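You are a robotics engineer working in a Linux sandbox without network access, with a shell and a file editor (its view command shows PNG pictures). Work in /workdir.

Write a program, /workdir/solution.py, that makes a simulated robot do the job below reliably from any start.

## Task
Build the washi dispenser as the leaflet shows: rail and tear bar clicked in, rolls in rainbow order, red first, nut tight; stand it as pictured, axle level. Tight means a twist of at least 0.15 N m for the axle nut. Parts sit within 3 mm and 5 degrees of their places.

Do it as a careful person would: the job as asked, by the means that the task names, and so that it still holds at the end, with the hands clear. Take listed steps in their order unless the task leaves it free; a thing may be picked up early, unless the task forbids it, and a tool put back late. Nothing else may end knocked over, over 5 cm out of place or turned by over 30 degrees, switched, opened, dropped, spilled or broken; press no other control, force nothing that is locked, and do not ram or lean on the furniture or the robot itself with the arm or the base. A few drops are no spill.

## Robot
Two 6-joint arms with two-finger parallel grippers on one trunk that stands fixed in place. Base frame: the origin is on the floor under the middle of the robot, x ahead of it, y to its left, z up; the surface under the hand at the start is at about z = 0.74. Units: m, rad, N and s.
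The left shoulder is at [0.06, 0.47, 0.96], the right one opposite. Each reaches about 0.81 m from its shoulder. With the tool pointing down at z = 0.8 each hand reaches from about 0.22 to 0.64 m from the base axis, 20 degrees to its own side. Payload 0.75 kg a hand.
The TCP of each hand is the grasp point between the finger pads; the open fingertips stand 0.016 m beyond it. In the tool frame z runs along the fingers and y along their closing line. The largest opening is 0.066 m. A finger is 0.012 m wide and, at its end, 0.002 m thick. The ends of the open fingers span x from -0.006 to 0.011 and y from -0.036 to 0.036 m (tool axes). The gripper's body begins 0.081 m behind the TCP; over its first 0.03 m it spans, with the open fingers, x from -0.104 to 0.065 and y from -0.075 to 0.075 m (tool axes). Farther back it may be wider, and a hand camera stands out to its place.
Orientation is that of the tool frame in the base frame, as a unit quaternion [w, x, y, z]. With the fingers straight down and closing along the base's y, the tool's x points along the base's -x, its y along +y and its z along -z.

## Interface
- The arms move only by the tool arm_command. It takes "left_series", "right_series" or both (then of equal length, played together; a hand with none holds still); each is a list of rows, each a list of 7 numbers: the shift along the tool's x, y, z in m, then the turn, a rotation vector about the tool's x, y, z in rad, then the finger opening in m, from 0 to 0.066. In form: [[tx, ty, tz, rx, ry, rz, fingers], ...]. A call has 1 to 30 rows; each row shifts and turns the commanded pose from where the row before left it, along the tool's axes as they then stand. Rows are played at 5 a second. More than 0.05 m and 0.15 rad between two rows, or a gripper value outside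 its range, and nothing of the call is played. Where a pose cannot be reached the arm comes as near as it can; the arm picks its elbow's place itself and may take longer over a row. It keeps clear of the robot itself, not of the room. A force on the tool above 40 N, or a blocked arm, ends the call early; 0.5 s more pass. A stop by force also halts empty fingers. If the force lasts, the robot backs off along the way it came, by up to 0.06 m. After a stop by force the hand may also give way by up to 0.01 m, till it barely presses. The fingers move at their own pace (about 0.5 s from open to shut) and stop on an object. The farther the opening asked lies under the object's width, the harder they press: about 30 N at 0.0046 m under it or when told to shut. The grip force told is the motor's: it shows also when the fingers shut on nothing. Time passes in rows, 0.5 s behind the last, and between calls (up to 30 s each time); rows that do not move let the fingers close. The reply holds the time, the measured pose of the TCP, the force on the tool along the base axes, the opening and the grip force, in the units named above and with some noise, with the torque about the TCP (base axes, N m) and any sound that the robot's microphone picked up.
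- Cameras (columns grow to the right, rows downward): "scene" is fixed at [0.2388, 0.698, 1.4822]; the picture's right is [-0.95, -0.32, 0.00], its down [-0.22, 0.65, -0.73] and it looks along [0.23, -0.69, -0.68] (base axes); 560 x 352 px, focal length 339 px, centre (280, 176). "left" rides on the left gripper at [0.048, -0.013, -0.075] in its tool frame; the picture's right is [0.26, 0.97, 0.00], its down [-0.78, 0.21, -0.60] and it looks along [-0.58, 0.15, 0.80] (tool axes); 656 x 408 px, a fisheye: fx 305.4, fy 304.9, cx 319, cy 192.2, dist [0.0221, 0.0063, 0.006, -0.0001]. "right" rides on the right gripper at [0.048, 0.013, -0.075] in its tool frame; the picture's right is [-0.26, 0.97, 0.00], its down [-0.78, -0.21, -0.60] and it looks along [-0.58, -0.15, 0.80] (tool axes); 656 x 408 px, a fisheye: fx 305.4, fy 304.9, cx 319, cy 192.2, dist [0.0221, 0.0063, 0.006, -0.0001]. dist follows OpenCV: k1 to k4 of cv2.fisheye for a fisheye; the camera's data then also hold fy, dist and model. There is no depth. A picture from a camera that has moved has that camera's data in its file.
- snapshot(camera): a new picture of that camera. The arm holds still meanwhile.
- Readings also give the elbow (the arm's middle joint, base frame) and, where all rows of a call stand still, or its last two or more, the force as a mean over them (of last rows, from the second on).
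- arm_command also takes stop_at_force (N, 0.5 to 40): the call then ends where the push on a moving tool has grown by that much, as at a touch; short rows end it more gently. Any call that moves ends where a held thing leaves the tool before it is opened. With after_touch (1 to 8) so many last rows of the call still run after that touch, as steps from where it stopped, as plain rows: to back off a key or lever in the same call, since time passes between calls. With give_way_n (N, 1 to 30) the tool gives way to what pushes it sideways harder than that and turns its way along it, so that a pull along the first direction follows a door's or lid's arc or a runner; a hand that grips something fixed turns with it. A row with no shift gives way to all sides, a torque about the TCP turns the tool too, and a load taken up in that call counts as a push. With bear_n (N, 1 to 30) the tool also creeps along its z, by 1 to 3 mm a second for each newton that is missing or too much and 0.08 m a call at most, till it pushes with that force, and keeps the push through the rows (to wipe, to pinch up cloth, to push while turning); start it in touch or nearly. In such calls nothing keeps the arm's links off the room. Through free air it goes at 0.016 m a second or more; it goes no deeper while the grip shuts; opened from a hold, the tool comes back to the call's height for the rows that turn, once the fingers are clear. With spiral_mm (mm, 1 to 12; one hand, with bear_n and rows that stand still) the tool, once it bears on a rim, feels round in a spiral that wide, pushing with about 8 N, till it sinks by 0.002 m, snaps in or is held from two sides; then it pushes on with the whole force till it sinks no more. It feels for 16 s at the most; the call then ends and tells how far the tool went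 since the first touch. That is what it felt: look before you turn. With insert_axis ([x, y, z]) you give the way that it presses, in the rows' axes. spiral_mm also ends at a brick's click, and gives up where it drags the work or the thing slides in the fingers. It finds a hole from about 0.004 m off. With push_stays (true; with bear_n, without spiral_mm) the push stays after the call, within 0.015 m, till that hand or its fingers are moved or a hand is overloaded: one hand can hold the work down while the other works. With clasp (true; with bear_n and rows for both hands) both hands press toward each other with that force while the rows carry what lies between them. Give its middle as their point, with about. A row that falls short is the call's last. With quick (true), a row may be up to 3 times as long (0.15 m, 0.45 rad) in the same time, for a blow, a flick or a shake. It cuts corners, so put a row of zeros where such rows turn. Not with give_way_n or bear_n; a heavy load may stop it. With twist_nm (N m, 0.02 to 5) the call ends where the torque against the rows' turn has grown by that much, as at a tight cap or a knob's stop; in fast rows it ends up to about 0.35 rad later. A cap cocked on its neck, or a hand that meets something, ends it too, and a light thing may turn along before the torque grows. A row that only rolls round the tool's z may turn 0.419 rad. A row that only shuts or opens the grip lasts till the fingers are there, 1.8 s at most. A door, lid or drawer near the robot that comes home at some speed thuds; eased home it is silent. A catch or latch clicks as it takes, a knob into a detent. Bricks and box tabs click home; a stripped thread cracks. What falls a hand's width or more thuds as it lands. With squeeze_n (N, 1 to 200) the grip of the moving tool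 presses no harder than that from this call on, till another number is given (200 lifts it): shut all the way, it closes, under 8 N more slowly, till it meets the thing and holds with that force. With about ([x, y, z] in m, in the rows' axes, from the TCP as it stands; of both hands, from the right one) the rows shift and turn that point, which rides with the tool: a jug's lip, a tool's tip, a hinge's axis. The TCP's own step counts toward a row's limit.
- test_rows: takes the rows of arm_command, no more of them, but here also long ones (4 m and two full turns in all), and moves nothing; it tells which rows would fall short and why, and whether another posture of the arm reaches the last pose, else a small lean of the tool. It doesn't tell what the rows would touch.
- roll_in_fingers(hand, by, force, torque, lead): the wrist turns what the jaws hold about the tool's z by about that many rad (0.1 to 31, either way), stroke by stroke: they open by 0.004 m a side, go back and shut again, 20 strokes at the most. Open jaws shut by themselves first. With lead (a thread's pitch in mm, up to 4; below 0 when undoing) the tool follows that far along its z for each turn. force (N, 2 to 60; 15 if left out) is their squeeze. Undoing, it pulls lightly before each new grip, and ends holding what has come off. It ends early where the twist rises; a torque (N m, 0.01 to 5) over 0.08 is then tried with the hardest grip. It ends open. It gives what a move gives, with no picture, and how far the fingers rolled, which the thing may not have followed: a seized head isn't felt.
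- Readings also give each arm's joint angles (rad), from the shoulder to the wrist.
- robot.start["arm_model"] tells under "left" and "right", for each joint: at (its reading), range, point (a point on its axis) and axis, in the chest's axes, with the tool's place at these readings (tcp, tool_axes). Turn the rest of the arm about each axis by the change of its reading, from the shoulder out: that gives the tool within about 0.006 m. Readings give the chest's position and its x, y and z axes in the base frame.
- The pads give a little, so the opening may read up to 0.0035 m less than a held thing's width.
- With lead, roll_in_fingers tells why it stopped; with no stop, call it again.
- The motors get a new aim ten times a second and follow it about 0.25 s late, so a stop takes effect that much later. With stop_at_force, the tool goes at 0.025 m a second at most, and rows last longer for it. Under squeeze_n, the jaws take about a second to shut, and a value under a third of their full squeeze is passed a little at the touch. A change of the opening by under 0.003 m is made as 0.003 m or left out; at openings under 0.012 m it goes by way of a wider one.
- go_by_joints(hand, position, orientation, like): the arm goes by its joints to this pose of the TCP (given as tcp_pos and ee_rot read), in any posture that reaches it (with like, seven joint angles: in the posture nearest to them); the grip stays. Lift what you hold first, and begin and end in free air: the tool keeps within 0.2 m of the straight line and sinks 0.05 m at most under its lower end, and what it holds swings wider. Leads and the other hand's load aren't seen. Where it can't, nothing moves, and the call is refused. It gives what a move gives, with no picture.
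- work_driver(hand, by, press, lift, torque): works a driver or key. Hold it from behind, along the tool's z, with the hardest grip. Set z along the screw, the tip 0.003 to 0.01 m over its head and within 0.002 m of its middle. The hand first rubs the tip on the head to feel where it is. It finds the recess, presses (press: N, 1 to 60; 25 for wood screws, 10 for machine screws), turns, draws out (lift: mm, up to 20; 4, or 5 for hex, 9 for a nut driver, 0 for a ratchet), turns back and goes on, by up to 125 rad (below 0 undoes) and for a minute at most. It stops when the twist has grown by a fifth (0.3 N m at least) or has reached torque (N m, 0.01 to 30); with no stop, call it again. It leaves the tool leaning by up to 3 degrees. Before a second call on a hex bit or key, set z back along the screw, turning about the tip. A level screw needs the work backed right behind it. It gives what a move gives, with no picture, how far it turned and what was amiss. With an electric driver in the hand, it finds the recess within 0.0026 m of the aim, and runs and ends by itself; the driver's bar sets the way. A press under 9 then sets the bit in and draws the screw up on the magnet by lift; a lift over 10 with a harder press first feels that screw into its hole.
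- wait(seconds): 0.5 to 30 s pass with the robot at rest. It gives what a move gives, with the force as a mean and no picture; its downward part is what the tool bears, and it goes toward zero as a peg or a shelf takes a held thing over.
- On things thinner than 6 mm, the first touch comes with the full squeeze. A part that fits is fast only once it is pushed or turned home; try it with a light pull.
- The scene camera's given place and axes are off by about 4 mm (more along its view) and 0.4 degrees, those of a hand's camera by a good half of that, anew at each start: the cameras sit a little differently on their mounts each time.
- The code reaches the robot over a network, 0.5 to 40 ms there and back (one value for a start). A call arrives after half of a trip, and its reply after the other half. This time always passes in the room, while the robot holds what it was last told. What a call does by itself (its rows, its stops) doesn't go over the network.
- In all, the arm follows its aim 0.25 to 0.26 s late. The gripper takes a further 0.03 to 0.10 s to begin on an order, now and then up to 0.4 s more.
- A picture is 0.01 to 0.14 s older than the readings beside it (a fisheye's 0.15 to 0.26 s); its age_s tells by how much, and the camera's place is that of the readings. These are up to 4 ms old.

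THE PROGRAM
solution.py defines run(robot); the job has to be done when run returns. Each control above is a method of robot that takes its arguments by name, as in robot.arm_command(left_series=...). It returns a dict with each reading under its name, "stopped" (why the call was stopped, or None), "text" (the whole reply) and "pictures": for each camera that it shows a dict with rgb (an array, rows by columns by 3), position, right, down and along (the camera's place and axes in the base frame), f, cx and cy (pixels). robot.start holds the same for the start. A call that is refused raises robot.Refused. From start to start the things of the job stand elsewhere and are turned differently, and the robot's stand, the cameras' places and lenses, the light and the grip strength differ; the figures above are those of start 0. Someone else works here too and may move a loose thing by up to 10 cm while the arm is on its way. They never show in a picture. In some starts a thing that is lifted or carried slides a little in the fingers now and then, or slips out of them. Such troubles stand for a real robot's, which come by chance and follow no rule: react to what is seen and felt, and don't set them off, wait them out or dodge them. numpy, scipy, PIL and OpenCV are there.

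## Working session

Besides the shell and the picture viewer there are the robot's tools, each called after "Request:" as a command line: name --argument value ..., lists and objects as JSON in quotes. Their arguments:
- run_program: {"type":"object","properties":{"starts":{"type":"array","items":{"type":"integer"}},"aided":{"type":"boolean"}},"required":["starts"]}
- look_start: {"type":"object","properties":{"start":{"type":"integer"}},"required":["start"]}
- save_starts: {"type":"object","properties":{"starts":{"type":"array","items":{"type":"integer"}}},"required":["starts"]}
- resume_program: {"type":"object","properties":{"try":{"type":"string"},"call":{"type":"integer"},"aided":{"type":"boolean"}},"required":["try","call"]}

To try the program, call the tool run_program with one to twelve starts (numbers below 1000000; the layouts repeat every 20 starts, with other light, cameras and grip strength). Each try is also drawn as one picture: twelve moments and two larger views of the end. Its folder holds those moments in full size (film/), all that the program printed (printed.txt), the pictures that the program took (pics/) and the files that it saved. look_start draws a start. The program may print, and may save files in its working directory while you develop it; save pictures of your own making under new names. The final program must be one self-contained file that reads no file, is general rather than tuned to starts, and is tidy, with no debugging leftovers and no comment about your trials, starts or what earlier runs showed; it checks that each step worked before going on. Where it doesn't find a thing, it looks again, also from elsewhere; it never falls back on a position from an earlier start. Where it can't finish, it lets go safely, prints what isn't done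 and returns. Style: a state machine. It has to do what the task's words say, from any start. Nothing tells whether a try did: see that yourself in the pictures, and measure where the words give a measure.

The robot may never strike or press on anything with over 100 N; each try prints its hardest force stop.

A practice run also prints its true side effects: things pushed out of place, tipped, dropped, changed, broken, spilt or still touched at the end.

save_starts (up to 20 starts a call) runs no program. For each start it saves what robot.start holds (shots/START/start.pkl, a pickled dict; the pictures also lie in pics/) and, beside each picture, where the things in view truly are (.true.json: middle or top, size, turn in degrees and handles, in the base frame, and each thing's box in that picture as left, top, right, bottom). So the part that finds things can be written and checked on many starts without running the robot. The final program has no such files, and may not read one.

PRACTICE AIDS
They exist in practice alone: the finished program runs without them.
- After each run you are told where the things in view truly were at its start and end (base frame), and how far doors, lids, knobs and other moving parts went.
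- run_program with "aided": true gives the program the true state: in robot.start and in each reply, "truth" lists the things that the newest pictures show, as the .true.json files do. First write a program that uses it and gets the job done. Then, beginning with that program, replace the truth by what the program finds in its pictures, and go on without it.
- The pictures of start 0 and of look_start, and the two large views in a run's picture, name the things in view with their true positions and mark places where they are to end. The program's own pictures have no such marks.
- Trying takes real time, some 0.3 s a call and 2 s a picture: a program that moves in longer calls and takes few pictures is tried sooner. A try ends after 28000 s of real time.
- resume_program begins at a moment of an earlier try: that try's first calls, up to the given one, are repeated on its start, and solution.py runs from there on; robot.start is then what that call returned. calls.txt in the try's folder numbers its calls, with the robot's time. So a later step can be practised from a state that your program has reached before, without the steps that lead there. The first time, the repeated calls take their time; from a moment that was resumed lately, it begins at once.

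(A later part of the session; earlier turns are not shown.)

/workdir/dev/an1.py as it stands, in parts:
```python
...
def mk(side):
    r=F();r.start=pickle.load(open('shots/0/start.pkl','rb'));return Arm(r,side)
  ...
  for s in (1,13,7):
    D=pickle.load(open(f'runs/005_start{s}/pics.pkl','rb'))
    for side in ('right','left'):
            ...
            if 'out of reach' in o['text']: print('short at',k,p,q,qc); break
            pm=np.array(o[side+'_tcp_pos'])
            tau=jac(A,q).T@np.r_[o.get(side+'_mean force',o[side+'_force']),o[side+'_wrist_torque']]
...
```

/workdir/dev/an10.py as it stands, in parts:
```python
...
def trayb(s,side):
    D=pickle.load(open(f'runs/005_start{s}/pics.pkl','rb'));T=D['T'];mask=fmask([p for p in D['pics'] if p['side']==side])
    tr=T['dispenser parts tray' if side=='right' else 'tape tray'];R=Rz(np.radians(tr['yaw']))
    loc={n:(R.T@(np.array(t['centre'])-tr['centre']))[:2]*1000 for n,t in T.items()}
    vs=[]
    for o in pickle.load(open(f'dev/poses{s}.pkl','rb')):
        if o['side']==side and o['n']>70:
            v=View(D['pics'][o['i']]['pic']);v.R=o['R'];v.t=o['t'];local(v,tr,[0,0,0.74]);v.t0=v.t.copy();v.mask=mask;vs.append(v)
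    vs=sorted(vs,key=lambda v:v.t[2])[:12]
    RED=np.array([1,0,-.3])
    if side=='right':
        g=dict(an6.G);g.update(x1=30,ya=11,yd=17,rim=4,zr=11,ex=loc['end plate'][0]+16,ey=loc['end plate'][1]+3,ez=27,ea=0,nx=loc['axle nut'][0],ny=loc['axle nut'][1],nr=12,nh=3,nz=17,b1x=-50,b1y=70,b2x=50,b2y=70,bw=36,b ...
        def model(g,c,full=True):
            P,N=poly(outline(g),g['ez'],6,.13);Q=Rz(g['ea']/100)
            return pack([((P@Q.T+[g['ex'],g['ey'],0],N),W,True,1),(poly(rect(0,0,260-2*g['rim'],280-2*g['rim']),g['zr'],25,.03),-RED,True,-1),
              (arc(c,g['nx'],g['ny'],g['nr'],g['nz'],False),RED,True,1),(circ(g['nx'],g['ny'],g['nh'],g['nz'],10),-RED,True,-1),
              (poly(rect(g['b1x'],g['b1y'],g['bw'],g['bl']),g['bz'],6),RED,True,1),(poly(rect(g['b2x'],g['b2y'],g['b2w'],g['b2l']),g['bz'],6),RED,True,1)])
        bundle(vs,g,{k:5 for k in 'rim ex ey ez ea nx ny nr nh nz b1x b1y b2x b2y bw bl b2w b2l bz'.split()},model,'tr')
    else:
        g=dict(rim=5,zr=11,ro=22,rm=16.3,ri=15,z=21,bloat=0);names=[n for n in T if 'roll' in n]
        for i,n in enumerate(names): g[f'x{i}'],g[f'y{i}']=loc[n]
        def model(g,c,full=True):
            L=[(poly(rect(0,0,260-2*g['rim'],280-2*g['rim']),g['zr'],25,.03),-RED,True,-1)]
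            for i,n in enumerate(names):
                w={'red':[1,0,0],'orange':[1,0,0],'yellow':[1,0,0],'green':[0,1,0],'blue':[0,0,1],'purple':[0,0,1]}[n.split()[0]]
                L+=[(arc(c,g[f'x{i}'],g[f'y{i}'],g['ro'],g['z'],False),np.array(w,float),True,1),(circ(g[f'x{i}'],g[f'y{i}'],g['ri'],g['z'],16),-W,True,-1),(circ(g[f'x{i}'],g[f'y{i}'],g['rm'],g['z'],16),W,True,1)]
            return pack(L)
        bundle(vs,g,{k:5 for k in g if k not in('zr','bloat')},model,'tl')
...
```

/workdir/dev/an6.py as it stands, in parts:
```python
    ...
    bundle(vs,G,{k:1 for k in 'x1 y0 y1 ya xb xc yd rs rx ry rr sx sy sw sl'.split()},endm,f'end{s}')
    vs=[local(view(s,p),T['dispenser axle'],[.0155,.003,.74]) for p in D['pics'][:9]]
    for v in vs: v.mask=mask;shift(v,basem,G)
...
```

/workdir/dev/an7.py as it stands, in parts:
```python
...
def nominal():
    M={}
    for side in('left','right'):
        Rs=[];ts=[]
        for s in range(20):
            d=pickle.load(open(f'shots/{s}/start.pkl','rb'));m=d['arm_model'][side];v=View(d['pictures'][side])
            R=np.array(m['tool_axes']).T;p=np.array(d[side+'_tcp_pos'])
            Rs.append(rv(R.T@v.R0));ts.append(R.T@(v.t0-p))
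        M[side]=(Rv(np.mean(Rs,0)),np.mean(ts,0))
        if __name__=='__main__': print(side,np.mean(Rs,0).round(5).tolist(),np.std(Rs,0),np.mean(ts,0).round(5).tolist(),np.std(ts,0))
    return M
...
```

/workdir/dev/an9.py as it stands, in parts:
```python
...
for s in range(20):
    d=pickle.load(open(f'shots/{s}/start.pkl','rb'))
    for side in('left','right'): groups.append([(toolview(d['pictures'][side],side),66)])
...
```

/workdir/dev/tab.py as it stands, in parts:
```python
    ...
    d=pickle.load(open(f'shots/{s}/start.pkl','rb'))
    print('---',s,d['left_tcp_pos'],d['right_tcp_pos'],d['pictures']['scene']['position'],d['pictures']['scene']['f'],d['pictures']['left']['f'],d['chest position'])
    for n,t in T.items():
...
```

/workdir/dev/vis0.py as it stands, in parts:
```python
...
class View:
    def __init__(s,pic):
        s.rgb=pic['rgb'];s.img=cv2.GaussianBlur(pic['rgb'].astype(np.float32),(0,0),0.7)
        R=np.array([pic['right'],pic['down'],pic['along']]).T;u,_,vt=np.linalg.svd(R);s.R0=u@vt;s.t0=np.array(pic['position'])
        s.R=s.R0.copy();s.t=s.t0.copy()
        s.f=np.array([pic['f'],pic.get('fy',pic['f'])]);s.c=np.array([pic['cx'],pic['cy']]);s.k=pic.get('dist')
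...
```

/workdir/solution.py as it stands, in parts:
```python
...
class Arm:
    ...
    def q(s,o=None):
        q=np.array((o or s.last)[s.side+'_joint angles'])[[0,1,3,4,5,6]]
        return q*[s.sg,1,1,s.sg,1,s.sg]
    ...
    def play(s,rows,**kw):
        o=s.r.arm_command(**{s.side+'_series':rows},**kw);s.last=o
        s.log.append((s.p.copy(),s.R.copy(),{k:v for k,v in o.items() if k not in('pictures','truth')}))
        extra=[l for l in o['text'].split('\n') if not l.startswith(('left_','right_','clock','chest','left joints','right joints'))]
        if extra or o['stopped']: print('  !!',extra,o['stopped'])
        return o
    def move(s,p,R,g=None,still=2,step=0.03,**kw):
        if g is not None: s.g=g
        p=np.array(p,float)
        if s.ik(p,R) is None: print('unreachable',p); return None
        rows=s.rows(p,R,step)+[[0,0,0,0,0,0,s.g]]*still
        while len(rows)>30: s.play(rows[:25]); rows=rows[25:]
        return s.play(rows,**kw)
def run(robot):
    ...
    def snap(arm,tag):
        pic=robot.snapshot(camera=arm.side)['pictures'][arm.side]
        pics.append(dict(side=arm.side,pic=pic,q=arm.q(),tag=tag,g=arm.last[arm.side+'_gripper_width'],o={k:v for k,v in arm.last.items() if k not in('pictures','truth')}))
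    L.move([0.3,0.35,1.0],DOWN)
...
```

```bash
cd /workdir
mkdir -p src; cat > src/00_head.py <<'E'
"""Builds the washi tape dispenser with two soft arms and their hand cameras.

Models of the parts are fitted to the edges in each picture. One Kalman filter
turns these fits into the places of the parts, the offsets of the joints and
the seats of the cameras. A state machine goes through the leaflet's steps and
checks each of them before it goes on.
"""
import cv2
import numpy as np
from scipy.optimize import lsq_linear
from scipy.spatial import ConvexHull
from scipy.spatial.transform import Rotation

MM = 0.001
DEG = np.pi / 180
X, Y, Z = np.eye(3)
TABLE = 0.74
MAT = TABLE + 6 * MM
OPEN = 0.066
SIDES = ("left", "right")


# --------------------------------------------------------------------- poses

def pose(shift=(0, 0, 0), turn=(0, 0, 0)):
    """A 4 x 4 pose from a position and a rotation vector."""
    result = np.eye(4)
    result[:3, :3] = cv2.Rodrigues(np.array(turn, float))[0]
    result[:3, 3] = shift
    return result


def turned(turn, about=(0, 0, 0)):
    """A rotation about a point."""
    return pose(about, turn) @ pose(-np.asarray(about, float))


def inverse(frame):
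    result = np.eye(4)
    result[:3, :3] = frame[:3, :3].T
    result[:3, 3] = -frame[:3, :3].T @ frame[:3, 3]
    return result


def carry(frame, points):
    return np.asarray(points) @ frame[:3, :3].T + frame[:3, 3]


def turn_of(frame):
    return Rotation.from_matrix(frame[:3, :3]).as_rotvec()


def yaw_of(frame):
    return np.arctan2(frame[1, 0], frame[0, 0])


def lean_of(frame):
    return np.arccos(np.clip(frame[2, 2], -1, 1))


def wrap(angle):
    return (angle + np.pi) % (2 * np.pi) - np.pi


def length(vectors):
    return np.linalg.norm(vectors, axis=-1)


def unit(vectors):
    return vectors / (length(vectors)[..., None] + 1e-12)


def heading(angle):
    return np.array([np.cos(angle), np.sin(angle), 0.0])


def adjoint(frame):
    """Takes a small motion (shift, turn) from a frame's axes to its parent's."""
    result = np.zeros((6, 6))
    result[:3, :3] = result[3:, 3:] = frame[:3, :3]
    result[:3, 3:] = np.cross(frame[:3, 3], frame[:3, :3].T).T
    return result


def spread(shift, turn, about=np.eye(4)):
    """The covariance of a pose that is this unsure (mm, degrees) in the frame `about`."""
    sigma = np.r_[np.broadcast_to(shift, 3) * MM, np.broadcast_to(turn, 3) * DEG]
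    return adjoint(about) @ np.diag(sigma ** 2) @ adjoint(about).T


# ---------------------------------------------------------------- kinematics

class Chain:
    """The six joints of an arm, which turn about z, y, y, z, y, z."""

    AXES = (Z, Y, Y, Z, Y, Z)
    UPPER_ARM, FOREARM, HAND = np.array([0.0595, 0, 0.3]), 0.3, 0.2
    LINKS = (0 * Z, UPPER_ARM, FOREARM * Z, 0 * Z, 0 * Z, HAND * Z)
    LOW = np.array([-3.05, -1.81, 0.30, -3.05, -1.83, -3.05])
    HIGH = np.array([3.05, 1.22, 3.10, 3.05, 2.19, 3.05])

    def __init__(self, shoulder):
        self.shoulder = np.array(shoulder)

    def forward(self, joints):
        """The tool's pose, and the motion that each joint gives it."""
        frame, screws = pose(self.shoulder), []
        for angle, axis, link in zip(joints, self.AXES, self.LINKS):
            along = frame[:3, :3] @ axis
            screws.append(np.r_[np.cross(frame[:3, 3], along), along])
            frame = frame @ pose(turn=angle * axis) @ pose(link)
        return frame, np.array(screws).T

    def solve(self, tool):
        """The joints for a pose, elbow up; the arm is straight where it is too far."""
        wrist = tool[:3, 3] - self.HAND * tool[:3, 2] - self.shoulder
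        upper = length(self.UPPER_ARM)
        crank = np.arctan2(self.UPPER_ARM[0], self.UPPER_ARM[2])
        cosine = (wrist @ wrist - upper ** 2 - self.FOREARM ** 2) / (2 * upper * self.FOREARM)
        bend = np.arccos(np.clip(cosine, -1, 1))
        swing = np.arctan2(wrist[1], wrist[0])
        lift = (np.arctan2(length(wrist[:2]), wrist[2]) - crank
                - np.arctan2(self.FOREARM * np.sin(bend), upper + self.FOREARM * np.cos(bend)))
        rest = inverse(pose(turn=swing * Z) @ pose(turn=(lift + bend + crank) * Y)) @ tool
        return np.array([swing, lift, bend + crank, np.arctan2(rest[1, 2], rest[0, 2]),
                         lean_of(rest), np.arctan2(rest[2, 1], -rest[2, 0])])

    def margin(self, joints):
        """How far the joints are from their ends and from a straight wrist."""
        return min(np.min(joints - self.LOW), np.min(self.HIGH - joints), joints[4] - 0.15)


E
cat > src/10_models.py <<'E'
# -------------------------------------------------------------------- models

# How the colour changes from just outside an edge to just inside it.
WHITE = (0.0, 0.0, 1.0)
HOLE = (-0.33, -0.33, -0.33)
TRAY_INSIDE = (-1.0, 0.0, 0.3)
BLACK = (-0.5, -0.5, 0.0)
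WARM = (0.0, 0.0, 0.0)              # wood or brass, before anything less warm

TAPES = {"red": (0.9, -0.55, -0.35), "orange": (0.8, -0.1, -0.7), "yellow": (0.5, 0.4, -0.9),
         "green": (-0.7, 1.0, -0.3), "blue": (-0.8, 0.0, 0.8), "purple": (0.2, -1.0, 0.8)}
RAINBOW = tuple(TAPES)

# The dispenser's frame: z along the axle, from the outer face of its plate.
PLATE = np.array([(-62, -31), (30, -31), (30, 11), (14, 25), (-30, 25), (-62, 17)]) * MM
PLATE_THICK = 9 * MM
RAIL_AT = np.array([-37.95, -19.45, 0]) * MM
BAR_AT = np.array([-51.95, 3, 0]) * MM
SOCKET_FLOOR, AXLE_TOP, STUD_TOP = 2 * MM, 101 * MM, 121 * MM
ROD_LENGTH, ROLL_WIDTH, NUT_HEIGHT = 108 * MM, 15 * MM, 11 * MM
TRAY_SIZE = np.array([260, 280]) * MM

# The middle between the finger tips, in the tool's frame.
TIPS = np.array([4.2, -0.7, 16]) * MM


def circle(radius, centre=(0, 0, 0), corners=48):
    angles = np.arange(corners) * 2 * np.pi / corners
    return radius * MM * np.c_[np.cos(angles), np.sin(angles)] + np.asarray(centre)[:2]


def box(width, depth, centre=(0, 0, 0)):
    signs = np.array([(-1, -1), (1, -1), (1, 1), (-1, 1)])
    return signs * [width * MM / 2, depth * MM / 2] + np.asarray(centre)[:2]


def edge_rows(points, along, outward, colour):
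    """Edge samples, a row each: point, direction, way out of the thing, colour step."""
    return np.hstack([np.broadcast_to(part, np.shape(points)) for part in (points, along, outward, colour)])


class Mark:
    """A convex outline drawn on a face that looks along z."""

    planes = None

    def __init__(self, outline, height, colour, step=2.5):
        self.top, self.colour, self.step = height, colour, step * MM
        self.corners = np.c_[outline, np.zeros(len(outline))]
        sides = np.roll(self.corners, -1, axis=0) - self.corners
        self.along = unit(sides)
        self.outward = np.cross(self.along, Z)
        if len(outline) > 8:
            count = int(np.clip(length(sides).sum() / self.step, 12, len(outline)))
            samples = [(i * len(outline) // count, 0.5) for i in range(count)]
        else:
            samples = []
            for i, size in enumerate(length(sides)):
                inset = min(3 * MM / size, 0.35)
                shares = np.linspace(inset, 1 - inset, max(2, int(size / self.step)))
                samples += [(i, share) for share in shares]
        self.side, share = map(np.array, zip(*samples))
        self.points = self.corners[self.side] + share[:, None] * sides[self.side]

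    def ring(self, height):
        return edge_rows(self.points + height * Z, self.along[self.side], self.outward[self.side], self.colour)

    def edges(self, eye):
        rows = self.ring(self.top)
        return rows[unit(eye - rows[:, :3])[:, 2] > 0.2]


class Slab(Mark):
    """A prism that hides what is behind it and shows the outline of its top."""

    def __init__(self, outline, bottom, top, colour, step=2.5):
        super().__init__(outline, top, colour, step)
        self.bottom = bottom
        walls = np.c_[self.outward, -np.sum(self.outward * self.corners, axis=1) - 1.5 * MM]
        self.planes = np.vstack([walls[::max(1, len(walls) // 12)], [0, 0, 1, -top], [0, 0, -1, bottom]])


class Post(Slab):
    """A prism that shows its silhouette; `ends` are the heights at which that closes."""

    def __init__(self, outline, bottom, top, colour, ends=(None, None), step=1.5):
        super().__init__(outline, bottom, top, colour, step)
        self.ends = ends

    def edges(self, eye):
        rows = [np.zeros((0, 12))]
        if self.colour is None:
            return rows[0]
        facing = np.sum((eye - self.corners) * self.outward, axis=1) > 0
        heights = np.arange(self.bottom + 3 * MM, self.top - 2 * MM, 3 * MM)
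        for i in np.flatnonzero(facing != np.roll(facing, 1)):
            rows.append(edge_rows(self.corners[i] + heights[:, None] * Z, Z,
                                  self.outward[i] + self.outward[i - 1], self.colour))
        for height, end_seen in zip(self.ends, (eye[2] < self.bottom, eye[2] > self.top)):
            if height is not None:
                rows.append(self.ring(height)[facing[self.side] != end_seen])
        return np.vstack(rows)


class Lid(Mark):
    """The outline of a top, but only where no side face lies behind it in the picture."""

    def edges(self, eye):
        rows = super().edges(eye)
        return rows[np.sum(unit(eye - rows[:, :3]) * rows[:, 6:9], axis=1) < 0.03]


class Hull:
    """A convex lump that only hides things."""

    def __init__(self, points, margin=1.5):
        self.planes = ConvexHull(points).equations - [0, 0, 0, margin * MM]

    def edges(self, eye):
        return np.zeros((0, 12))


class Finger(Hull):
    """A finger on the tool's +y or -y side, with the edges that its own camera sees."""

    def __init__(self, sign, opening):
        self.sign = sign
        tip = [(-0.72, 0, 16), (9.2, 0, 16), (9.18, 1.92, 16), (-0.72, 1.92, 16)]
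        root = [(-21.37, 5.83, -40), (20.5, 5.83, -40), (20.31, 26.38, -40), (-21, 26, -40)]
        self.corners = self.place(tip + root, sign, opening)
        super().__init__(self.corners)

    @staticmethod
    def place(points, sign, opening):
        return (np.array(points) * MM + opening / 2 * Y) * [1, sign, 1] + TIPS[1] * Y

    def edges(self, eye):
        lines = [(0, 4, np.linspace(0.08, 0.92, 14), -X - self.sign * Y), (0, 1, np.linspace(0.25, 0.75, 5), Z)]
        if eye[1] * self.sign > 0:
            lines.append((2, 6, np.linspace(0.05, 0.7, 14), X + self.sign * Y))
        rows = []
        for first, last, shares, outward in lines:
            line = self.corners[last] - self.corners[first]
            rows.append(edge_rows(self.corners[first] + shares[:, None] * line, unit(line), outward, BLACK))
        return np.vstack(rows)


def gripper_model(opening):
    knuckle = [(x, y, z) for y in (6, 30) for x, z in ((-22, -38), (21, -38), (31, -50), (-32, -80), (29, -80))]
    return ([Finger(sign, opening) for sign in (-1, 1)]
            + [Hull(Finger.place(knuckle, sign, opening)) for sign in (-1, 1)])


def plate_model(play):
    return [Slab(PLATE, 0, PLATE_THICK, WHITE, step=3),
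            Mark(circle(6 + play, RAIL_AT), PLATE_THICK, HOLE, step=2),
            Mark(box(4 + 2 * play, 16 + 2 * play, BAR_AT), PLATE_THICK, HOLE, step=2)]


def roll_model(colour):
    return [Post(circle(22), 0, ROLL_WIDTH, None), Lid(circle(22), ROLL_WIDTH, colour),
            Mark(circle(16.5), ROLL_WIDTH, 0.1 - np.array(colour))]


TRAY_RIM = Mark(box(*(TRAY_SIZE / MM - 10)), 11 * MM, TRAY_INSIDE, step=7)
MODELS = {
    "tape tray": [TRAY_RIM],
    "parts tray": [TRAY_RIM, Post(box(36, 36, (-0.05, 0.07)), 6 * MM, 31 * MM, None),
                   Post(box(30, 36, (0.05, 0.07)), 6 * MM, 31 * MM, None)],
    "axle": plate_model(0.25) + [Post(circle(14), PLATE_THICK, AXLE_TOP, WARM, (PLATE_THICK, 99.5 * MM), 3),
                                 Post(circle(3), AXLE_TOP, STUD_TOP, None)],
    "foot rail": [Post(circle(6), 0, ROD_LENGTH, WARM, (0.5 * MM, ROD_LENGTH - 0.5 * MM))],
    "tear bar": [Post(box(4, 16), 0, ROD_LENGTH, WARM, (0, ROD_LENGTH))],
    "end plate": plate_model(0.5) + [Mark(circle(3.5), PLATE_THICK, HOLE, step=1.5)],
    "nut": [Post(circle(11.7), 0, NUT_HEIGHT, WARM, (0, NUT_HEIGHT), 2), Mark(circle(3), NUT_HEIGHT, HOLE, step=1)],
    **{name: roll_model(colour) for name, colour in TAPES.items()},
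}


E
cat > src/20_vision.py <<'E'
# -------------------------------------------------------------------- vision

class Picture:
    """A picture of a hand's fisheye camera."""

    def __init__(self, side, data):
        self.side = side
        self.image = cv2.GaussianBlur(np.asarray(data["rgb"], np.float32), (0, 0), 0.7)
        self.focal = np.array([data["f"], data["fy"]])
        self.centre = np.array([data["cx"], data["cy"]])
        self.lens = np.r_[np.asarray(data["dist"])[::-1], 1.0]
        self.size = np.array(self.image.shape[1::-1])

    def project(self, points):
        """The pixels of points that are given in the camera's frame."""
        radius = length(points[..., :2]) + 1e-12
        angle = np.arctan2(radius, points[..., 2])
        scale = angle * np.polyval(self.lens, angle ** 2) / radius
        return points[..., :2] * scale[..., None] * self.focal + self.centre

    def shows(self, pixels):
        return (np.all((pixels > 4) & (pixels < self.size - 5), axis=-1)
                & (length((pixels - self.centre) / self.focal) < 1.02))

    def colours(self, pixels):
        return cv2.remap(self.image, pixels.astype(np.float32), None, cv2.INTER_LINEAR,
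                         borderMode=cv2.BORDER_REPLICATE)

    def steps(self, pixels, normals, colours, reach):
        """The three best colour steps across each edge sample: offset, height and brighter side."""
        offsets = np.arange(-reach - 3, reach + 3.1, 0.5)
        line = pixels[:, None] + offsets[:, None] * normals[:, None]
        sideways = (normals[:, ::-1] * [1, -1])[:, None]
        profile = sum(self.colours(line + k * sideways) for k in (-1, 0, 1)) / 3
        change = profile[:, 3:-7] - profile[:, 7:-3]
        height = np.einsum("ijk,ik->ij", change, colours)
        warmer = warmth(profile[:, :-10]) - warmth(profile[:, 10:])
        warm = ~colours.any(axis=1)
        height[warm] = 0.7 * length(change[warm])
        before, here, after = height[:, :-2], height[:, 1:-1], height[:, 2:]
        peaks = here * ((here >= before) & (here > after) & (here > 4))
        peaks[warm] *= np.clip(warmer[warm, 1:-1] / 0.1 - 0.3, 0, 1)
        best = np.arange(len(pixels))[:, None], np.argsort(-peaks, axis=1)[:, :3]
        bend = np.minimum(before[best] - 2 * here[best] + after[best], -1e-6)
        place = offsets[6:-6][best[1]] + np.clip(0.25 * (before[best] - after[best]) / bend, -0.5, 0.5)
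        return place, peaks[best], np.tanh(change[:, 1:-1].mean(axis=2)[best] / 20)


def warmth(colours):
    return np.log((colours[..., 0] + 15) / (colours[..., 2] + 15))


def hidden(points, planes):
    """Which points have a convex solid between them and the origin."""
    at_point = points @ planes[:, :3].T + planes[:, 3]
    at_eye = planes[:, 3]
    crossing = at_point / (at_point - at_eye + 1e-12)
    enter = np.max(np.where(at_point > 0, crossing, 0.004), axis=1)
    leave = np.min(np.where(at_eye > 0, crossing, 1.0), axis=1)
    return (enter < leave) & ~np.any((at_point > 0) & (at_eye > 0), axis=1)


class Fit:
    """Fits a model to the edges of a picture, starting from an unsure pose in the camera's frame.

    Afterwards `change` and `covariance` tell the pose, `count` how many edge samples were in
    view and `support` what share of them was found.
    """

    BLOOM = 0.25    # px by which bright things may look larger than they are

    def __init__(self, picture, model, start, covariance, solids, reach):
        self.picture, self.model, self.start, self.solids = picture, model, start, solids
        self.prior = covariance + 1e-12 * np.eye(6)
        self.change, self.covariance, self.support = np.zeros(6), self.prior, 0.0
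        self.sample()
        if self.count < 10:
            return
        unsure = np.sqrt(np.max(np.sum(self.slopes @ self.prior * self.slopes, axis=1)))
        reach = int(np.clip(3 * unsure + 1, 3, reach))
        while reach > 3 and self.count >= 10:
            self.guess(reach)
            reach //= 3
        for width in (1.5, 1.0, 0.6):
            if self.count >= 10:
                self.refine(width)
        if self.count < 10:
            self.support = 0.0

    @property
    def surprise(self):
        return np.sqrt(self.change @ np.linalg.solve(self.prior, self.change))

    def sample(self):
        """Projects the edges in view and works out how the pose moves them."""
        frame = self.start @ pose(self.change[:3], self.change[3:])
        eye = inverse(frame)[:3, 3]
        parts = [part.edges(eye) for part in self.model]
        owner = np.repeat([id(part) for part in self.model], [len(rows) for rows in parts])
        rows = np.vstack(parts)
        points = carry(frame, rows[:, :3])
        seen = self.picture.shows(self.picture.project(points))
        for part, planes in self.solids:
            seen[seen] = ~hidden(points[seen], planes) | (owner[seen] == id(part))
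        rows, points = rows[seen], points[seen]
        self.count, self.colours = len(rows), rows[:, 9:]
        self.pixels = self.picture.project(points)
        lens = np.stack([self.picture.project(points + 1e-5 * axis) - self.pixels
                         for axis in frame[:3, :3].T], axis=2) / 1e-5
        normals = unit(np.einsum("ijk,ik->ij", lens, rows[:, 3:6]))[:, ::-1] * [1, -1]
        slopes = np.einsum("ij,ijk->ik", normals, lens)
        sign = np.sign(np.sum(slopes * rows[:, 6:9], axis=1))[:, None]
        self.normals = normals * sign
        self.slopes = np.c_[slopes, np.cross(rows[:, :3], slopes)] * sign

    def guess(self, reach, trials=300):
        """Tries random sets of matches that agree with each other, and keeps the best pose."""
        place, height, _ = self.picture.steps(self.pixels, self.normals, self.colours, reach)
        place = place + (self.slopes @ self.change)[:, None]
        worth = height / (height + 15)
        if not worth.any():
            return
        chance, every = np.random.default_rng(0), np.arange(trials)
        change, covariance = np.zeros((trials, 6)), np.tile(self.prior, (trials, 1, 1))
        for _ in range(14):
            i = chance.choice(self.count, trials, p=worth[:, 0].astype(float) / worth[:, 0].sum(dtype=float))
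            gain = np.einsum("tij,tj->ti", covariance, self.slopes[i])
            variance = np.sum(gain * self.slopes[i], axis=1) + 0.4
            miss = place[i] - np.sum(self.slopes[i] * change, axis=1)[:, None]
            odds = worth[i] * (miss ** 2 < 9 * variance[:, None]) * chance.uniform(0.3, 1, (trials, 3))
            weight = odds.any(axis=1) / variance
            change += gain * (weight * miss[every, odds.argmax(axis=1)])[:, None]
            covariance -= np.einsum("ti,tj,t->tij", gain, gain, weight)
        change[0] = self.change
        miss = place - (change @ self.slopes.T)[:, :, None]
        score = np.max(worth / (1 + miss ** 2), axis=2).sum(axis=1)
        score -= 0.2 * np.sum(change * np.linalg.solve(self.prior, change.T).T, axis=1)
        self.change = change[score.argmax()]
        self.sample()

    def refine(self, width):
        """Robust least squares on the nearest colour steps."""
        place, height, brighter = self.picture.steps(self.pixels, self.normals, self.colours, 3)
        best = np.arange(self.count), np.argmax(np.sqrt(height) / (1 + (place / 2 / width) ** 2), axis=1)
        place, height = place[best] + self.slopes @ self.change, height[best]
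        slopes = np.c_[self.slopes, brighter[best]]
        prior = np.zeros((7, 7))
        prior[:6, :6], prior[6, 6] = np.linalg.inv(self.prior), self.BLOOM ** -2
        trust = height ** 2 / (0.5 * height ** 2 + 40)
        state = np.r_[self.change, 0]
        for _ in range(4):
            weight = trust / (1 + ((place - slopes @ state) / width) ** 2 / 2) ** 2
            covariance = np.linalg.inv(prior + slopes.T @ (slopes * weight[:, None]))
            state = covariance @ slopes.T @ (weight * place)
        self.found = (np.abs(place - slopes @ state) < 1.0) & (height > 4)
        self.change, self.covariance, self.support = state[:6], covariance[:6, :6], self.found.mean()
        self.sample()


class World:
    """A Kalman filter over the arms' errors and the poses of the things.

    The state of an arm: joint offsets, sag, the seat of its camera, and the play of its hand,
    which is new after each move. A thing stands in the room or rides on a hand or another thing.
    """

    OFFSET, SAG, SEAT, PLAY = (np.arange(6) + 6 * i for i in range(4))
    ARM_SIGMA = np.r_[np.array([1, 0.7, 0.8, 3, 3, 3]) * DEG, 0, 0.015, 0.015, 0.03, 0.03, 0,
                      [2.5 * MM] * 3, [0.25 * DEG] * 3, [0.3 * MM] * 3, [0.1 * DEG] * 3]

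    def __init__(self, start):
        self.slots = {name: np.arange(24) + 24 * i for i, name in enumerate(SIDES)}
        self.slots.update({name: np.arange(6) + 48 + 6 * i for i, name in enumerate(MODELS)})
        self.state = np.zeros(48 + 6 * len(MODELS))
        self.covariance = np.diag(np.r_[self.ARM_SIGMA, self.ARM_SIGMA, np.zeros(6 * len(MODELS))] ** 2)
        self.parents, self.anchors = {}, {}
        self.chains, self.mounts, self.joints, self.openings = {}, {}, {}, {}
        for side in SIDES:
            self.chains[side] = Chain(np.add(start["chest position"], start["arm_model"][side]["point"][1]))
            camera, mount = start["pictures"][side], np.eye(4)
            mount[:3] = np.transpose([camera[key] for key in ("right", "down", "along", "position")])
            mount = inverse(self.tool_reading(start, side)) @ mount
            self.mounts[side] = pose(mount[:3, 3], turn_of(mount))
            self.joints[side] = np.zeros(6)
        self.read(start)

    @staticmethod
    def tool_reading(reply, side):
        quaternion = np.roll(reply[side + "_ee_rot"], -1)
        return pose(reply[side + "_tcp_pos"], Rotation.from_quat(quaternion).as_rotvec())

    def read(self, reply):
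        """Takes in the motors' readings."""
        for side in SIDES:
            joints = self.chains[side].solve(self.tool_reading(reply, side))
            kept = np.exp(-0.1 - length(joints - self.joints[side]) / 0.5)
            play = self.slots[side][self.PLAY]
            self.state[play] *= kept
            self.covariance[play] *= kept
            self.covariance[:, play] *= kept
            self.covariance[play, play] += (1 - kept ** 2) * self.ARM_SIGMA[self.PLAY] ** 2
            self.joints[side], self.openings[side] = joints, reply[side + "_gripper_width"]

    def hand(self, side, joints):
        """The true pose of a tool at these readings, its joints' motions, and the levers of its weight."""
        own, chain = self.state[self.slots[side]], self.chains[side]
        tool, screws = chain.forward(joints)
        levers = -(screws[:3].T + np.cross(screws[3:].T, carry(tool, -0.11 * Z)))[:, 2]
        tool, screws = chain.forward(joints + own[self.OFFSET] + own[self.SAG] * levers)
        return tool @ pose(*own[self.PLAY].reshape(2, 3)), screws, levers

    def joints_for(self, side, tool):
        """The readings at which a tool truly has this pose."""
        chain = self.chains[side]
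        joints = chain.solve(tool)
        for _ in range(3):
            joints = joints + wrap(chain.solve(tool) - chain.solve(self.hand(side, joints)[0]))
        return joints

    def trace(self, name):
        """The pose of a hand or a thing, and how it moves with the filter's state."""
        slopes = np.zeros((6, len(self.state)))
        if name is None:
            return np.eye(4), slopes
        slots = self.slots[name]
        if name in SIDES:
            frame, screws, levers = self.hand(name, self.joints[name])
            slopes[:, slots[self.OFFSET]], slopes[:, slots[self.SAG]] = screws, screws * levers
            slopes[:, slots[self.PLAY]] = adjoint(frame)
            return frame, slopes
        return self.trace_on(self.parents[name], self.anchors[name], slots)

    def trace_on(self, parent, anchor, slots):
        frame, slopes = self.trace(parent)
        frame = frame @ anchor @ pose(*self.state[slots].reshape(2, 3))
        slopes[:, slots] = adjoint(frame)
        return frame, slopes

    def camera(self, side):
        return self.trace_on(side, self.mounts[side], self.slots[side][self.SEAT])

    def where(self, name, within=None):
        return inverse(self.trace(within)[0]) @ self.trace(name)[0]

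    def doubt(self, name, within=None):
        """The standard deviations of a thing's pose, along and about its own axes."""
        frame, slopes = self.trace(name)
        slopes = adjoint(inverse(frame)) @ (slopes - self.trace(within)[1])
        return np.sqrt(np.diag(slopes @ self.covariance @ slopes.T))

    def put(self, name, frame, covariance, parent=None):
        """Starts a thing anew at a pose in its parent's frame."""
        slots = self.slots[name]
        self.parents[name], self.anchors[name] = parent, frame
        self.state[slots] = self.covariance[slots] = self.covariance[:, slots] = 0
        self.loosen(name, covariance)

    def loosen(self, name, covariance):
        self.covariance[np.ix_(self.slots[name], self.slots[name])] += covariance

    def forget(self, name):
        self.anchors.pop(name, None)

    def knows(self, name):
        return name in self.anchors

    def solids(self, side, models):
        """All that can hide something from a camera, as planes in its frame."""
        into_camera, result = inverse(self.camera(side)[0]), []
        for name in (*SIDES, *self.anchors):
            back = inverse(into_camera @ self.where(name))
            result += [(part, part.planes @ back) for part in models[name] if part.planes is not None]
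        return result

    def models(self):
        return {**MODELS, **{side: gripper_model(self.openings[side]) for side in SIDES}}

    def fit(self, picture, name, reach=12):
        """Fits a thing to a picture without believing the result yet."""
        (camera, camera_slopes), (frame, slopes) = self.camera(picture.side), self.trace(name)
        slopes, models = adjoint(inverse(frame)) @ (slopes - camera_slopes), self.models()
        fit = Fit(picture, models[name], inverse(camera) @ frame, slopes @ self.covariance @ slopes.T,
                  self.solids(picture.side, models), reach)
        return fit, slopes

    def see(self, picture, name, reach=12, support=0.6, count=20):
        """Learns from a picture where a thing is. False if it does not show where it is expected."""
        fit, slopes = self.fit(picture, name, reach)
        if fit.count < count or fit.support < support or fit.surprise > 6:
            return False
        gain = np.linalg.solve(fit.prior, slopes @ self.covariance).T
        self.state += gain @ fit.change
        self.covariance -= gain @ (fit.prior - fit.covariance) @ gain.T
        self.covariance = (self.covariance + self.covariance.T) / 2
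        for thing in self.anchors:
            self.anchors[thing] = self.anchors[thing] @ pose(*self.state[self.slots[thing]].reshape(2, 3))
            self.state[self.slots[thing]] = 0
        return True


E
cat > build.py <<'E'
import glob,sys
s=''.join(open(f).read() for f in sorted(glob.glob('/workdir/src/*.py'))).rstrip()+'\n'
open('/workdir/dev/sol.py','w').write(s)
for f in sys.argv[1:]: s+='\n\n'+open(f).read()
open('/workdir/solution.py','w').write(s)
E
python3 build.py
cat > dev/util.py <<'E'
import sys,pickle,json,time,glob
sys.path.insert(0,'/workdir/dev')
from sol import *
np.set_printoptions(precision=3,suppress=True,linewidth=200)
NAMES={'dispenser axle':'axle','dispenser parts tray':'parts tray','axle nut':'nut',**{c+' striped washi roll':c for c in RAINBOW}}
def truth(things):
    out={}
    for t in things:
        n=NAMES.get(t['name'],t['name'])
        if n not in MODELS: continue
        T=pose([*t['centre'][:2],t['foot_top_z'][0]],t['yaw']*DEG*Z)
        out[n]=T@pose([.016,.003,0]) if n in('axle','end plate') else T
    return out
def start_truth(s):
    return truth([t for c in('scene','left','right') for t in json.load(open(f'/workdir/shots/{s}/pics/000_{c}.true.json'))['things']])
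def overlay(pic,fits,s=2,box=None,text=None):
    im=cv2.resize(np.clip(pic.image,0,255).astype(np.uint8),None,fx=s,fy=s,interpolation=cv2.INTER_CUBIC)
    for f in fits:
        ok=getattr(f,'found',None)
        for i,u in enumerate(f.pixels):
            c=(0,255,0) if ok is not None and len(ok)==len(f.pixels) and ok[i] else (255,0,255)
            cv2.circle(im,(int((u[0]+.5)*s),int((u[1]+.5)*s)),1 if s>1 else 0,c,-1)
    if box: im=np.ascontiguousarray(im[int(box[1]*s):int(box[3]*s),int(box[0]*s):int(box[2]*s)])
    if text: cv2.putText(im,text,(4,im.shape[0]-8),0,.5,(255,255,255),1)
    return im
def sheet(ims,name='a',cols=3):
    ims=list(ims)
    while len(ims)%cols: ims.append(ims[0]*0)
    cv2.imwrite(f'/workdir/view/{name}.png',np.vstack([np.hstack(ims[i:i+cols]) for i in range(0,len(ims),cols)])[...,::-1])
E
cat > dev/t1.py <<'E'
from util import *
from an1 import mk
for mode in('tcp','cam'):
  for s in (1,13):
    D=pickle.load(open(f'runs/005_start{s}/pics.pkl','rb'));T=truth(D['T'].values());st=pickle.load(open(f'shots/{s}/start.pkl','rb'))
    W=World(st);ims=[];sur=[]
    for side in SIDES: print(W.see(Picture(side,st['pictures'][side]),side,30),W.state[W.slots[side]][12:15]*1000)
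    for n in T: W.put(n,T[n],spread([3,3,.2],[.05,.05,2]) if n not in('foot rail','tear bar') else spread([2,2,.2],2))
    t0=time.time();stat={}
    for i in [*range(17,41),*range(41,62),*range(17)]:
        p=D['pics'][i];side=p['side'];A=mk(side)
        o=dict([l[2] for l in D['log'][side] if np.allclose(A.q(l[2]),p['q'])][0])
        if mode=='cam':
            c=np.eye(4);c[:3]=np.transpose([p['pic'][k] for k in('right','down','along','position')]);t=c@inverse(W.mounts[side])
            o[side+'_tcp_pos']=t[:3,3];o[side+'_ee_rot']=np.roll(Rotation.from_matrix(t[:3,:3]).as_quat(),1)
        W.read(o);pic=Picture(side,p['pic']);fits=[]
        for n in (['parts tray','end plate','axle','nut','foot rail','tear bar'] if side=='right' else ['tape tray',*RAINBOW,'axle']):
            f,_=W.fit(pic,n,40 if 'tray' in n else 12);fits.append(f);W.see(pic,n,40 if 'tray' in n else 12)
            if f.count>=20: stat.setdefault(n,[]).append((f.support,f.surprise))
        if i in(3,11,21,16,45,61): ims.append(overlay(pic,fits,1.5,(130,0,510,300)))
    print(mode,s,time.time()-t0,{n:(len(v),*np.round(np.r_[np.min(v,0)[0],np.median(v,0)],2).tolist()) for n,v in stat.items()})
    for side in SIDES: x=W.state[W.slots[side]];print(side,x[:6]/DEG,x[6:12],x[12:15]*1000,x[15:18]/DEG)
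    print({n:np.round((W.where(n)[:3,3]-T[n][:3,3])*1000,1).tolist() for n in T})
sheet(ims)
E
OMP_NUM_THREADS=1 python3 dev/t1.py
```

```text
True [-0.9643  0.6868  4.6883]
True [ 1.5371 -0.3813  2.6412]
tcp 1 7.949089765548706 {'parts tray': (39, 0.96, 1.0, 1.17), 'end plate': (35, 0.89, 1.0, 1.26), 'tear bar': (26, 0.7, 0.95, 0.83), 'axle': (34, 0.91, 0.98, 1.35), 'nut': (31, 0.73, 0.95, 0.34), 'foot rail': (30, 0.47, 0.76, 0.61), 'tape tray': (21, 0.95, 0.99, 2.03), 'red': (21, 1.0, 1.0, 1.3), 'orange': (21, 0.94, 1.0, 0.63), 'green': (10, 1.0, 1.0, 1.25), 'blue': (20, 0.94, 1.0, 0.8), 'purple': (13, 0.89, 1.0, 0.64), 'yellow': (15, 0.91, 1.0, 0.94)}
left [-1.1312  0.9005 -0.5141  4.5699  1.5395  2.4217] [ 0.     -0.014   0.0064  0.0495  0.0209  0.    ] [-0.6137  0.8195  4.8909] [-0.143  -0.1817  0.2756]
right [ 0.2249 -0.2679  0.1603  1.3917 -1.0143 -1.7108] [0.     0.0004 0.0031 0.0484 0.0025 0.    ] [ 1.4937 -0.3422  2.8811] [-0.0203  0.2416 -0.0742]
{'axle': [-2.0, 4.4, 0.2], 'red': [-3.9, 4.7, -0.1], 'orange': [-4.0, 5.0, -0.2], 'yellow': [-2.8, 4.7, 0.3], 'green': [-3.6, 3.9, 0.2], 'blue': [-3.9, 4.6, -0.2], 'purple': [-3.1, 4.5, 0.3], 'end plate': [0.8, 4.7, 0.2], 'tear bar': [1.6, 4.0, -0.1], 'foot rail': [-0.0, 5.8, -0.2], 'nut': [0.6, 5.3, 0.3], 'parts tray': [0.4, 5.0, -0.1], 'tape tray': [-3.3, 4.2, -0.8]}
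True [ 1.0576 -2.7468 -0.6811]
True [ 2.43   -0.0776  1.6495]
tcp 13 7.677347898483276 {'parts tray': (41, 0.99, 1.0, 1.41), 'end plate': (35, 0.91, 1.0, 1.03), 'nut': (30, 0.75, 0.95, 0.44), 'tear bar': (26, 0.66, 0.97, 0.81), 'axle': (35, 0.76, 0.94, 1.16), 'foot rail': (31, 0.52, 0.76, 0.69), 'tape tray': (21, 0.92, 1.0, 1.2), 'red': (19, 1.0, 1.0, 0.74), 'orange': (6, 1.0, 1.0, 0.85), 'green': (14, 1.0, 1.0, 0.5), 'blue': (19, 1.0, 1.0, 0.58), 'purple': (15, 1.0, 1.0, 0.7), 'yellow': (16, 1.0, 1.0, 0.57)}
left [ 0.9164  0.4879 -0.4154 -0.1486  2.5915 -2.2681] [ 0.     -0.0069 -0.0118  0.0261  0.0124  0.    ] [ 1.5651 -2.6954 -0.4412] [-0.0208 -0.1272  0.2425]
right [-0.146  -0.5281  0.3375  2.6436 -2.428  -0.2336] [ 0.      0.0135 -0.0122  0.0372  0.0042  0.    ] [ 2.3187 -0.231   1.9228] [-0.2486  0.2618  0.1923]
{'axle': [2.5, 5.2, 0.2], 'red': [-2.5, 6.6, -0.0], 'orange': [-1.0, 2.5, 0.1], 'yellow': [-1.1, 7.2, 0.2], 'green': [-3.3, 2.7, -0.0], 'blue': [-5.0, 5.3, 0.0], 'purple': [-1.6, 4.2, 0.0], 'end plate': [5.2, 5.4, 0.2], 'tear bar': [6.1, 5.6, -0.3], 'foot rail': [4.2, 6.7, -0.5], 'nut': [5.5, 6.9, 0.2], 'tape tray': [-3.1, 4.9, -0.3], 'parts tray': [5.5, 5.8, -0.1]}
True [-0.9643  0.6868  4.6883]
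True [ 1.5371 -0.3813  2.6412]
cam 1 7.830922842025757 {'parts tray': (39, 0.97, 1.0, 1.2), 'end plate': (35, 0.89, 1.0, 1.41), 'tear bar': (26, 0.71, 0.95, 0.89), 'axle': (34, 0.91, 0.98, 1.35), 'nut': (31, 0.76, 0.95, 0.42), 'foot rail': (30, 0.45, 0.76, 0.61), 'tape tray': (21, 0.95, 0.99, 2.0), 'red': (21, 1.0, 1.0, 1.36), 'orange': (21, 0.94, 1.0, 0.71), 'green': (10, 1.0, 1.0, 1.01), 'blue': (20, 0.93, 1.0, 0.78), 'purple': (13, 0.89, 1.0, 0.6), 'yellow': (15, 0.91, 1.0, 1.03)}
left [-1.1688  0.8804 -0.6149  4.5693  1.6131  2.3197] [ 0.     -0.0124  0.0087  0.0479  0.0177  0.    ] [-0.5502  0.7321  4.9444] [-0.2025 -0.2069  0.3061]
right [ 0.1979 -0.3975  0.2147  1.4313 -1.0095 -1.5048] [0.     0.0033 0.003  0.0549 0.0219 0.    ] [ 1.3358 -0.4562  3.1732] [-0.1457  0.3681 -0.1787]
{'axle': [-1.7, 4.3, 0.2], 'red': [-3.7, 4.6, -0.1], 'orange': [-3.8, 4.9, -0.2], 'yellow': [-2.6, 4.7, 0.3], 'green': [-3.4, 3.8, 0.2], 'blue': [-3.7, 4.5, -0.2], 'purple': [-2.8, 4.4, 0.2], 'end plate': [1.0, 4.6, 0.1], 'tear bar': [1.8, 3.9, -0.1], 'foot rail': [0.2, 5.7, -0.2], 'nut': [0.8, 5.2, 0.2], 'parts tray': [0.6, 4.9, -0.1], 'tape tray': [-3.1, 4.1, -0.8]}
True [ 1.0576 -2.7468 -0.6811]
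True [ 2.43   -0.0776  1.6495]
cam 13 7.788107872009277 {'parts tray': (41, 0.8, 1.0, 1.48), 'end plate': (35, 0.91, 1.0, 1.23), 'nut': (30, 0.75, 0.95, 0.43), 'tear bar': (26, 0.67, 0.97, 0.86), 'axle': (35, 0.78, 0.94, 1.34), 'foot rail': (31, 0.52, 0.75, 0.68), 'tape tray': (21, 0.93, 1.0, 1.38), 'red': (19, 1.0, 1.0, 0.76), 'orange': (6, 1.0, 1.0, 0.86), 'green': (14, 1.0, 1.0, 0.4), 'blue': (19, 1.0, 1.0, 0.68), 'purple': (15, 1.0, 1.0, 0.7), 'yellow': (16, 0.97, 1.0, 0.57)}
left [ 0.9098  0.4235 -0.4566 -0.1596  2.6358 -2.3045] [ 0.     -0.0059 -0.0099  0.0243  0.0095  0.    ] [ 1.5395 -2.775  -0.3059] [-0.0638 -0.105   0.2958]
right [-0.1248 -0.4146  0.2857  2.6342 -2.4115 -0.2012] [ 0.      0.0108 -0.0121  0.0412  0.0005  0.    ] [ 2.2241 -0.1999  1.8835] [-0.3144  0.3392  0.1413]
{'axle': [2.7, 5.5, 0.2], 'red': [-2.4, 7.0, -0.0], 'orange': [-1.0, 2.7, 0.0], 'yellow': [-1.0, 7.5, 0.2], 'green': [-3.3, 2.9, -0.0], 'blue': [-5.0, 5.6, 0.1], 'purple': [-1.5, 4.4, 0.0], 'end plate': [5.6, 5.6, 0.2], 'tear bar': [6.5, 6.0, -0.3], 'foot rail': [4.6, 7.1, -0.6], 'nut': [5.9, 7.3, 0.2], 'tape tray': [-3.1, 5.2, -0.2], 'parts tray': [5.9, 6.1, -0.2]}
```

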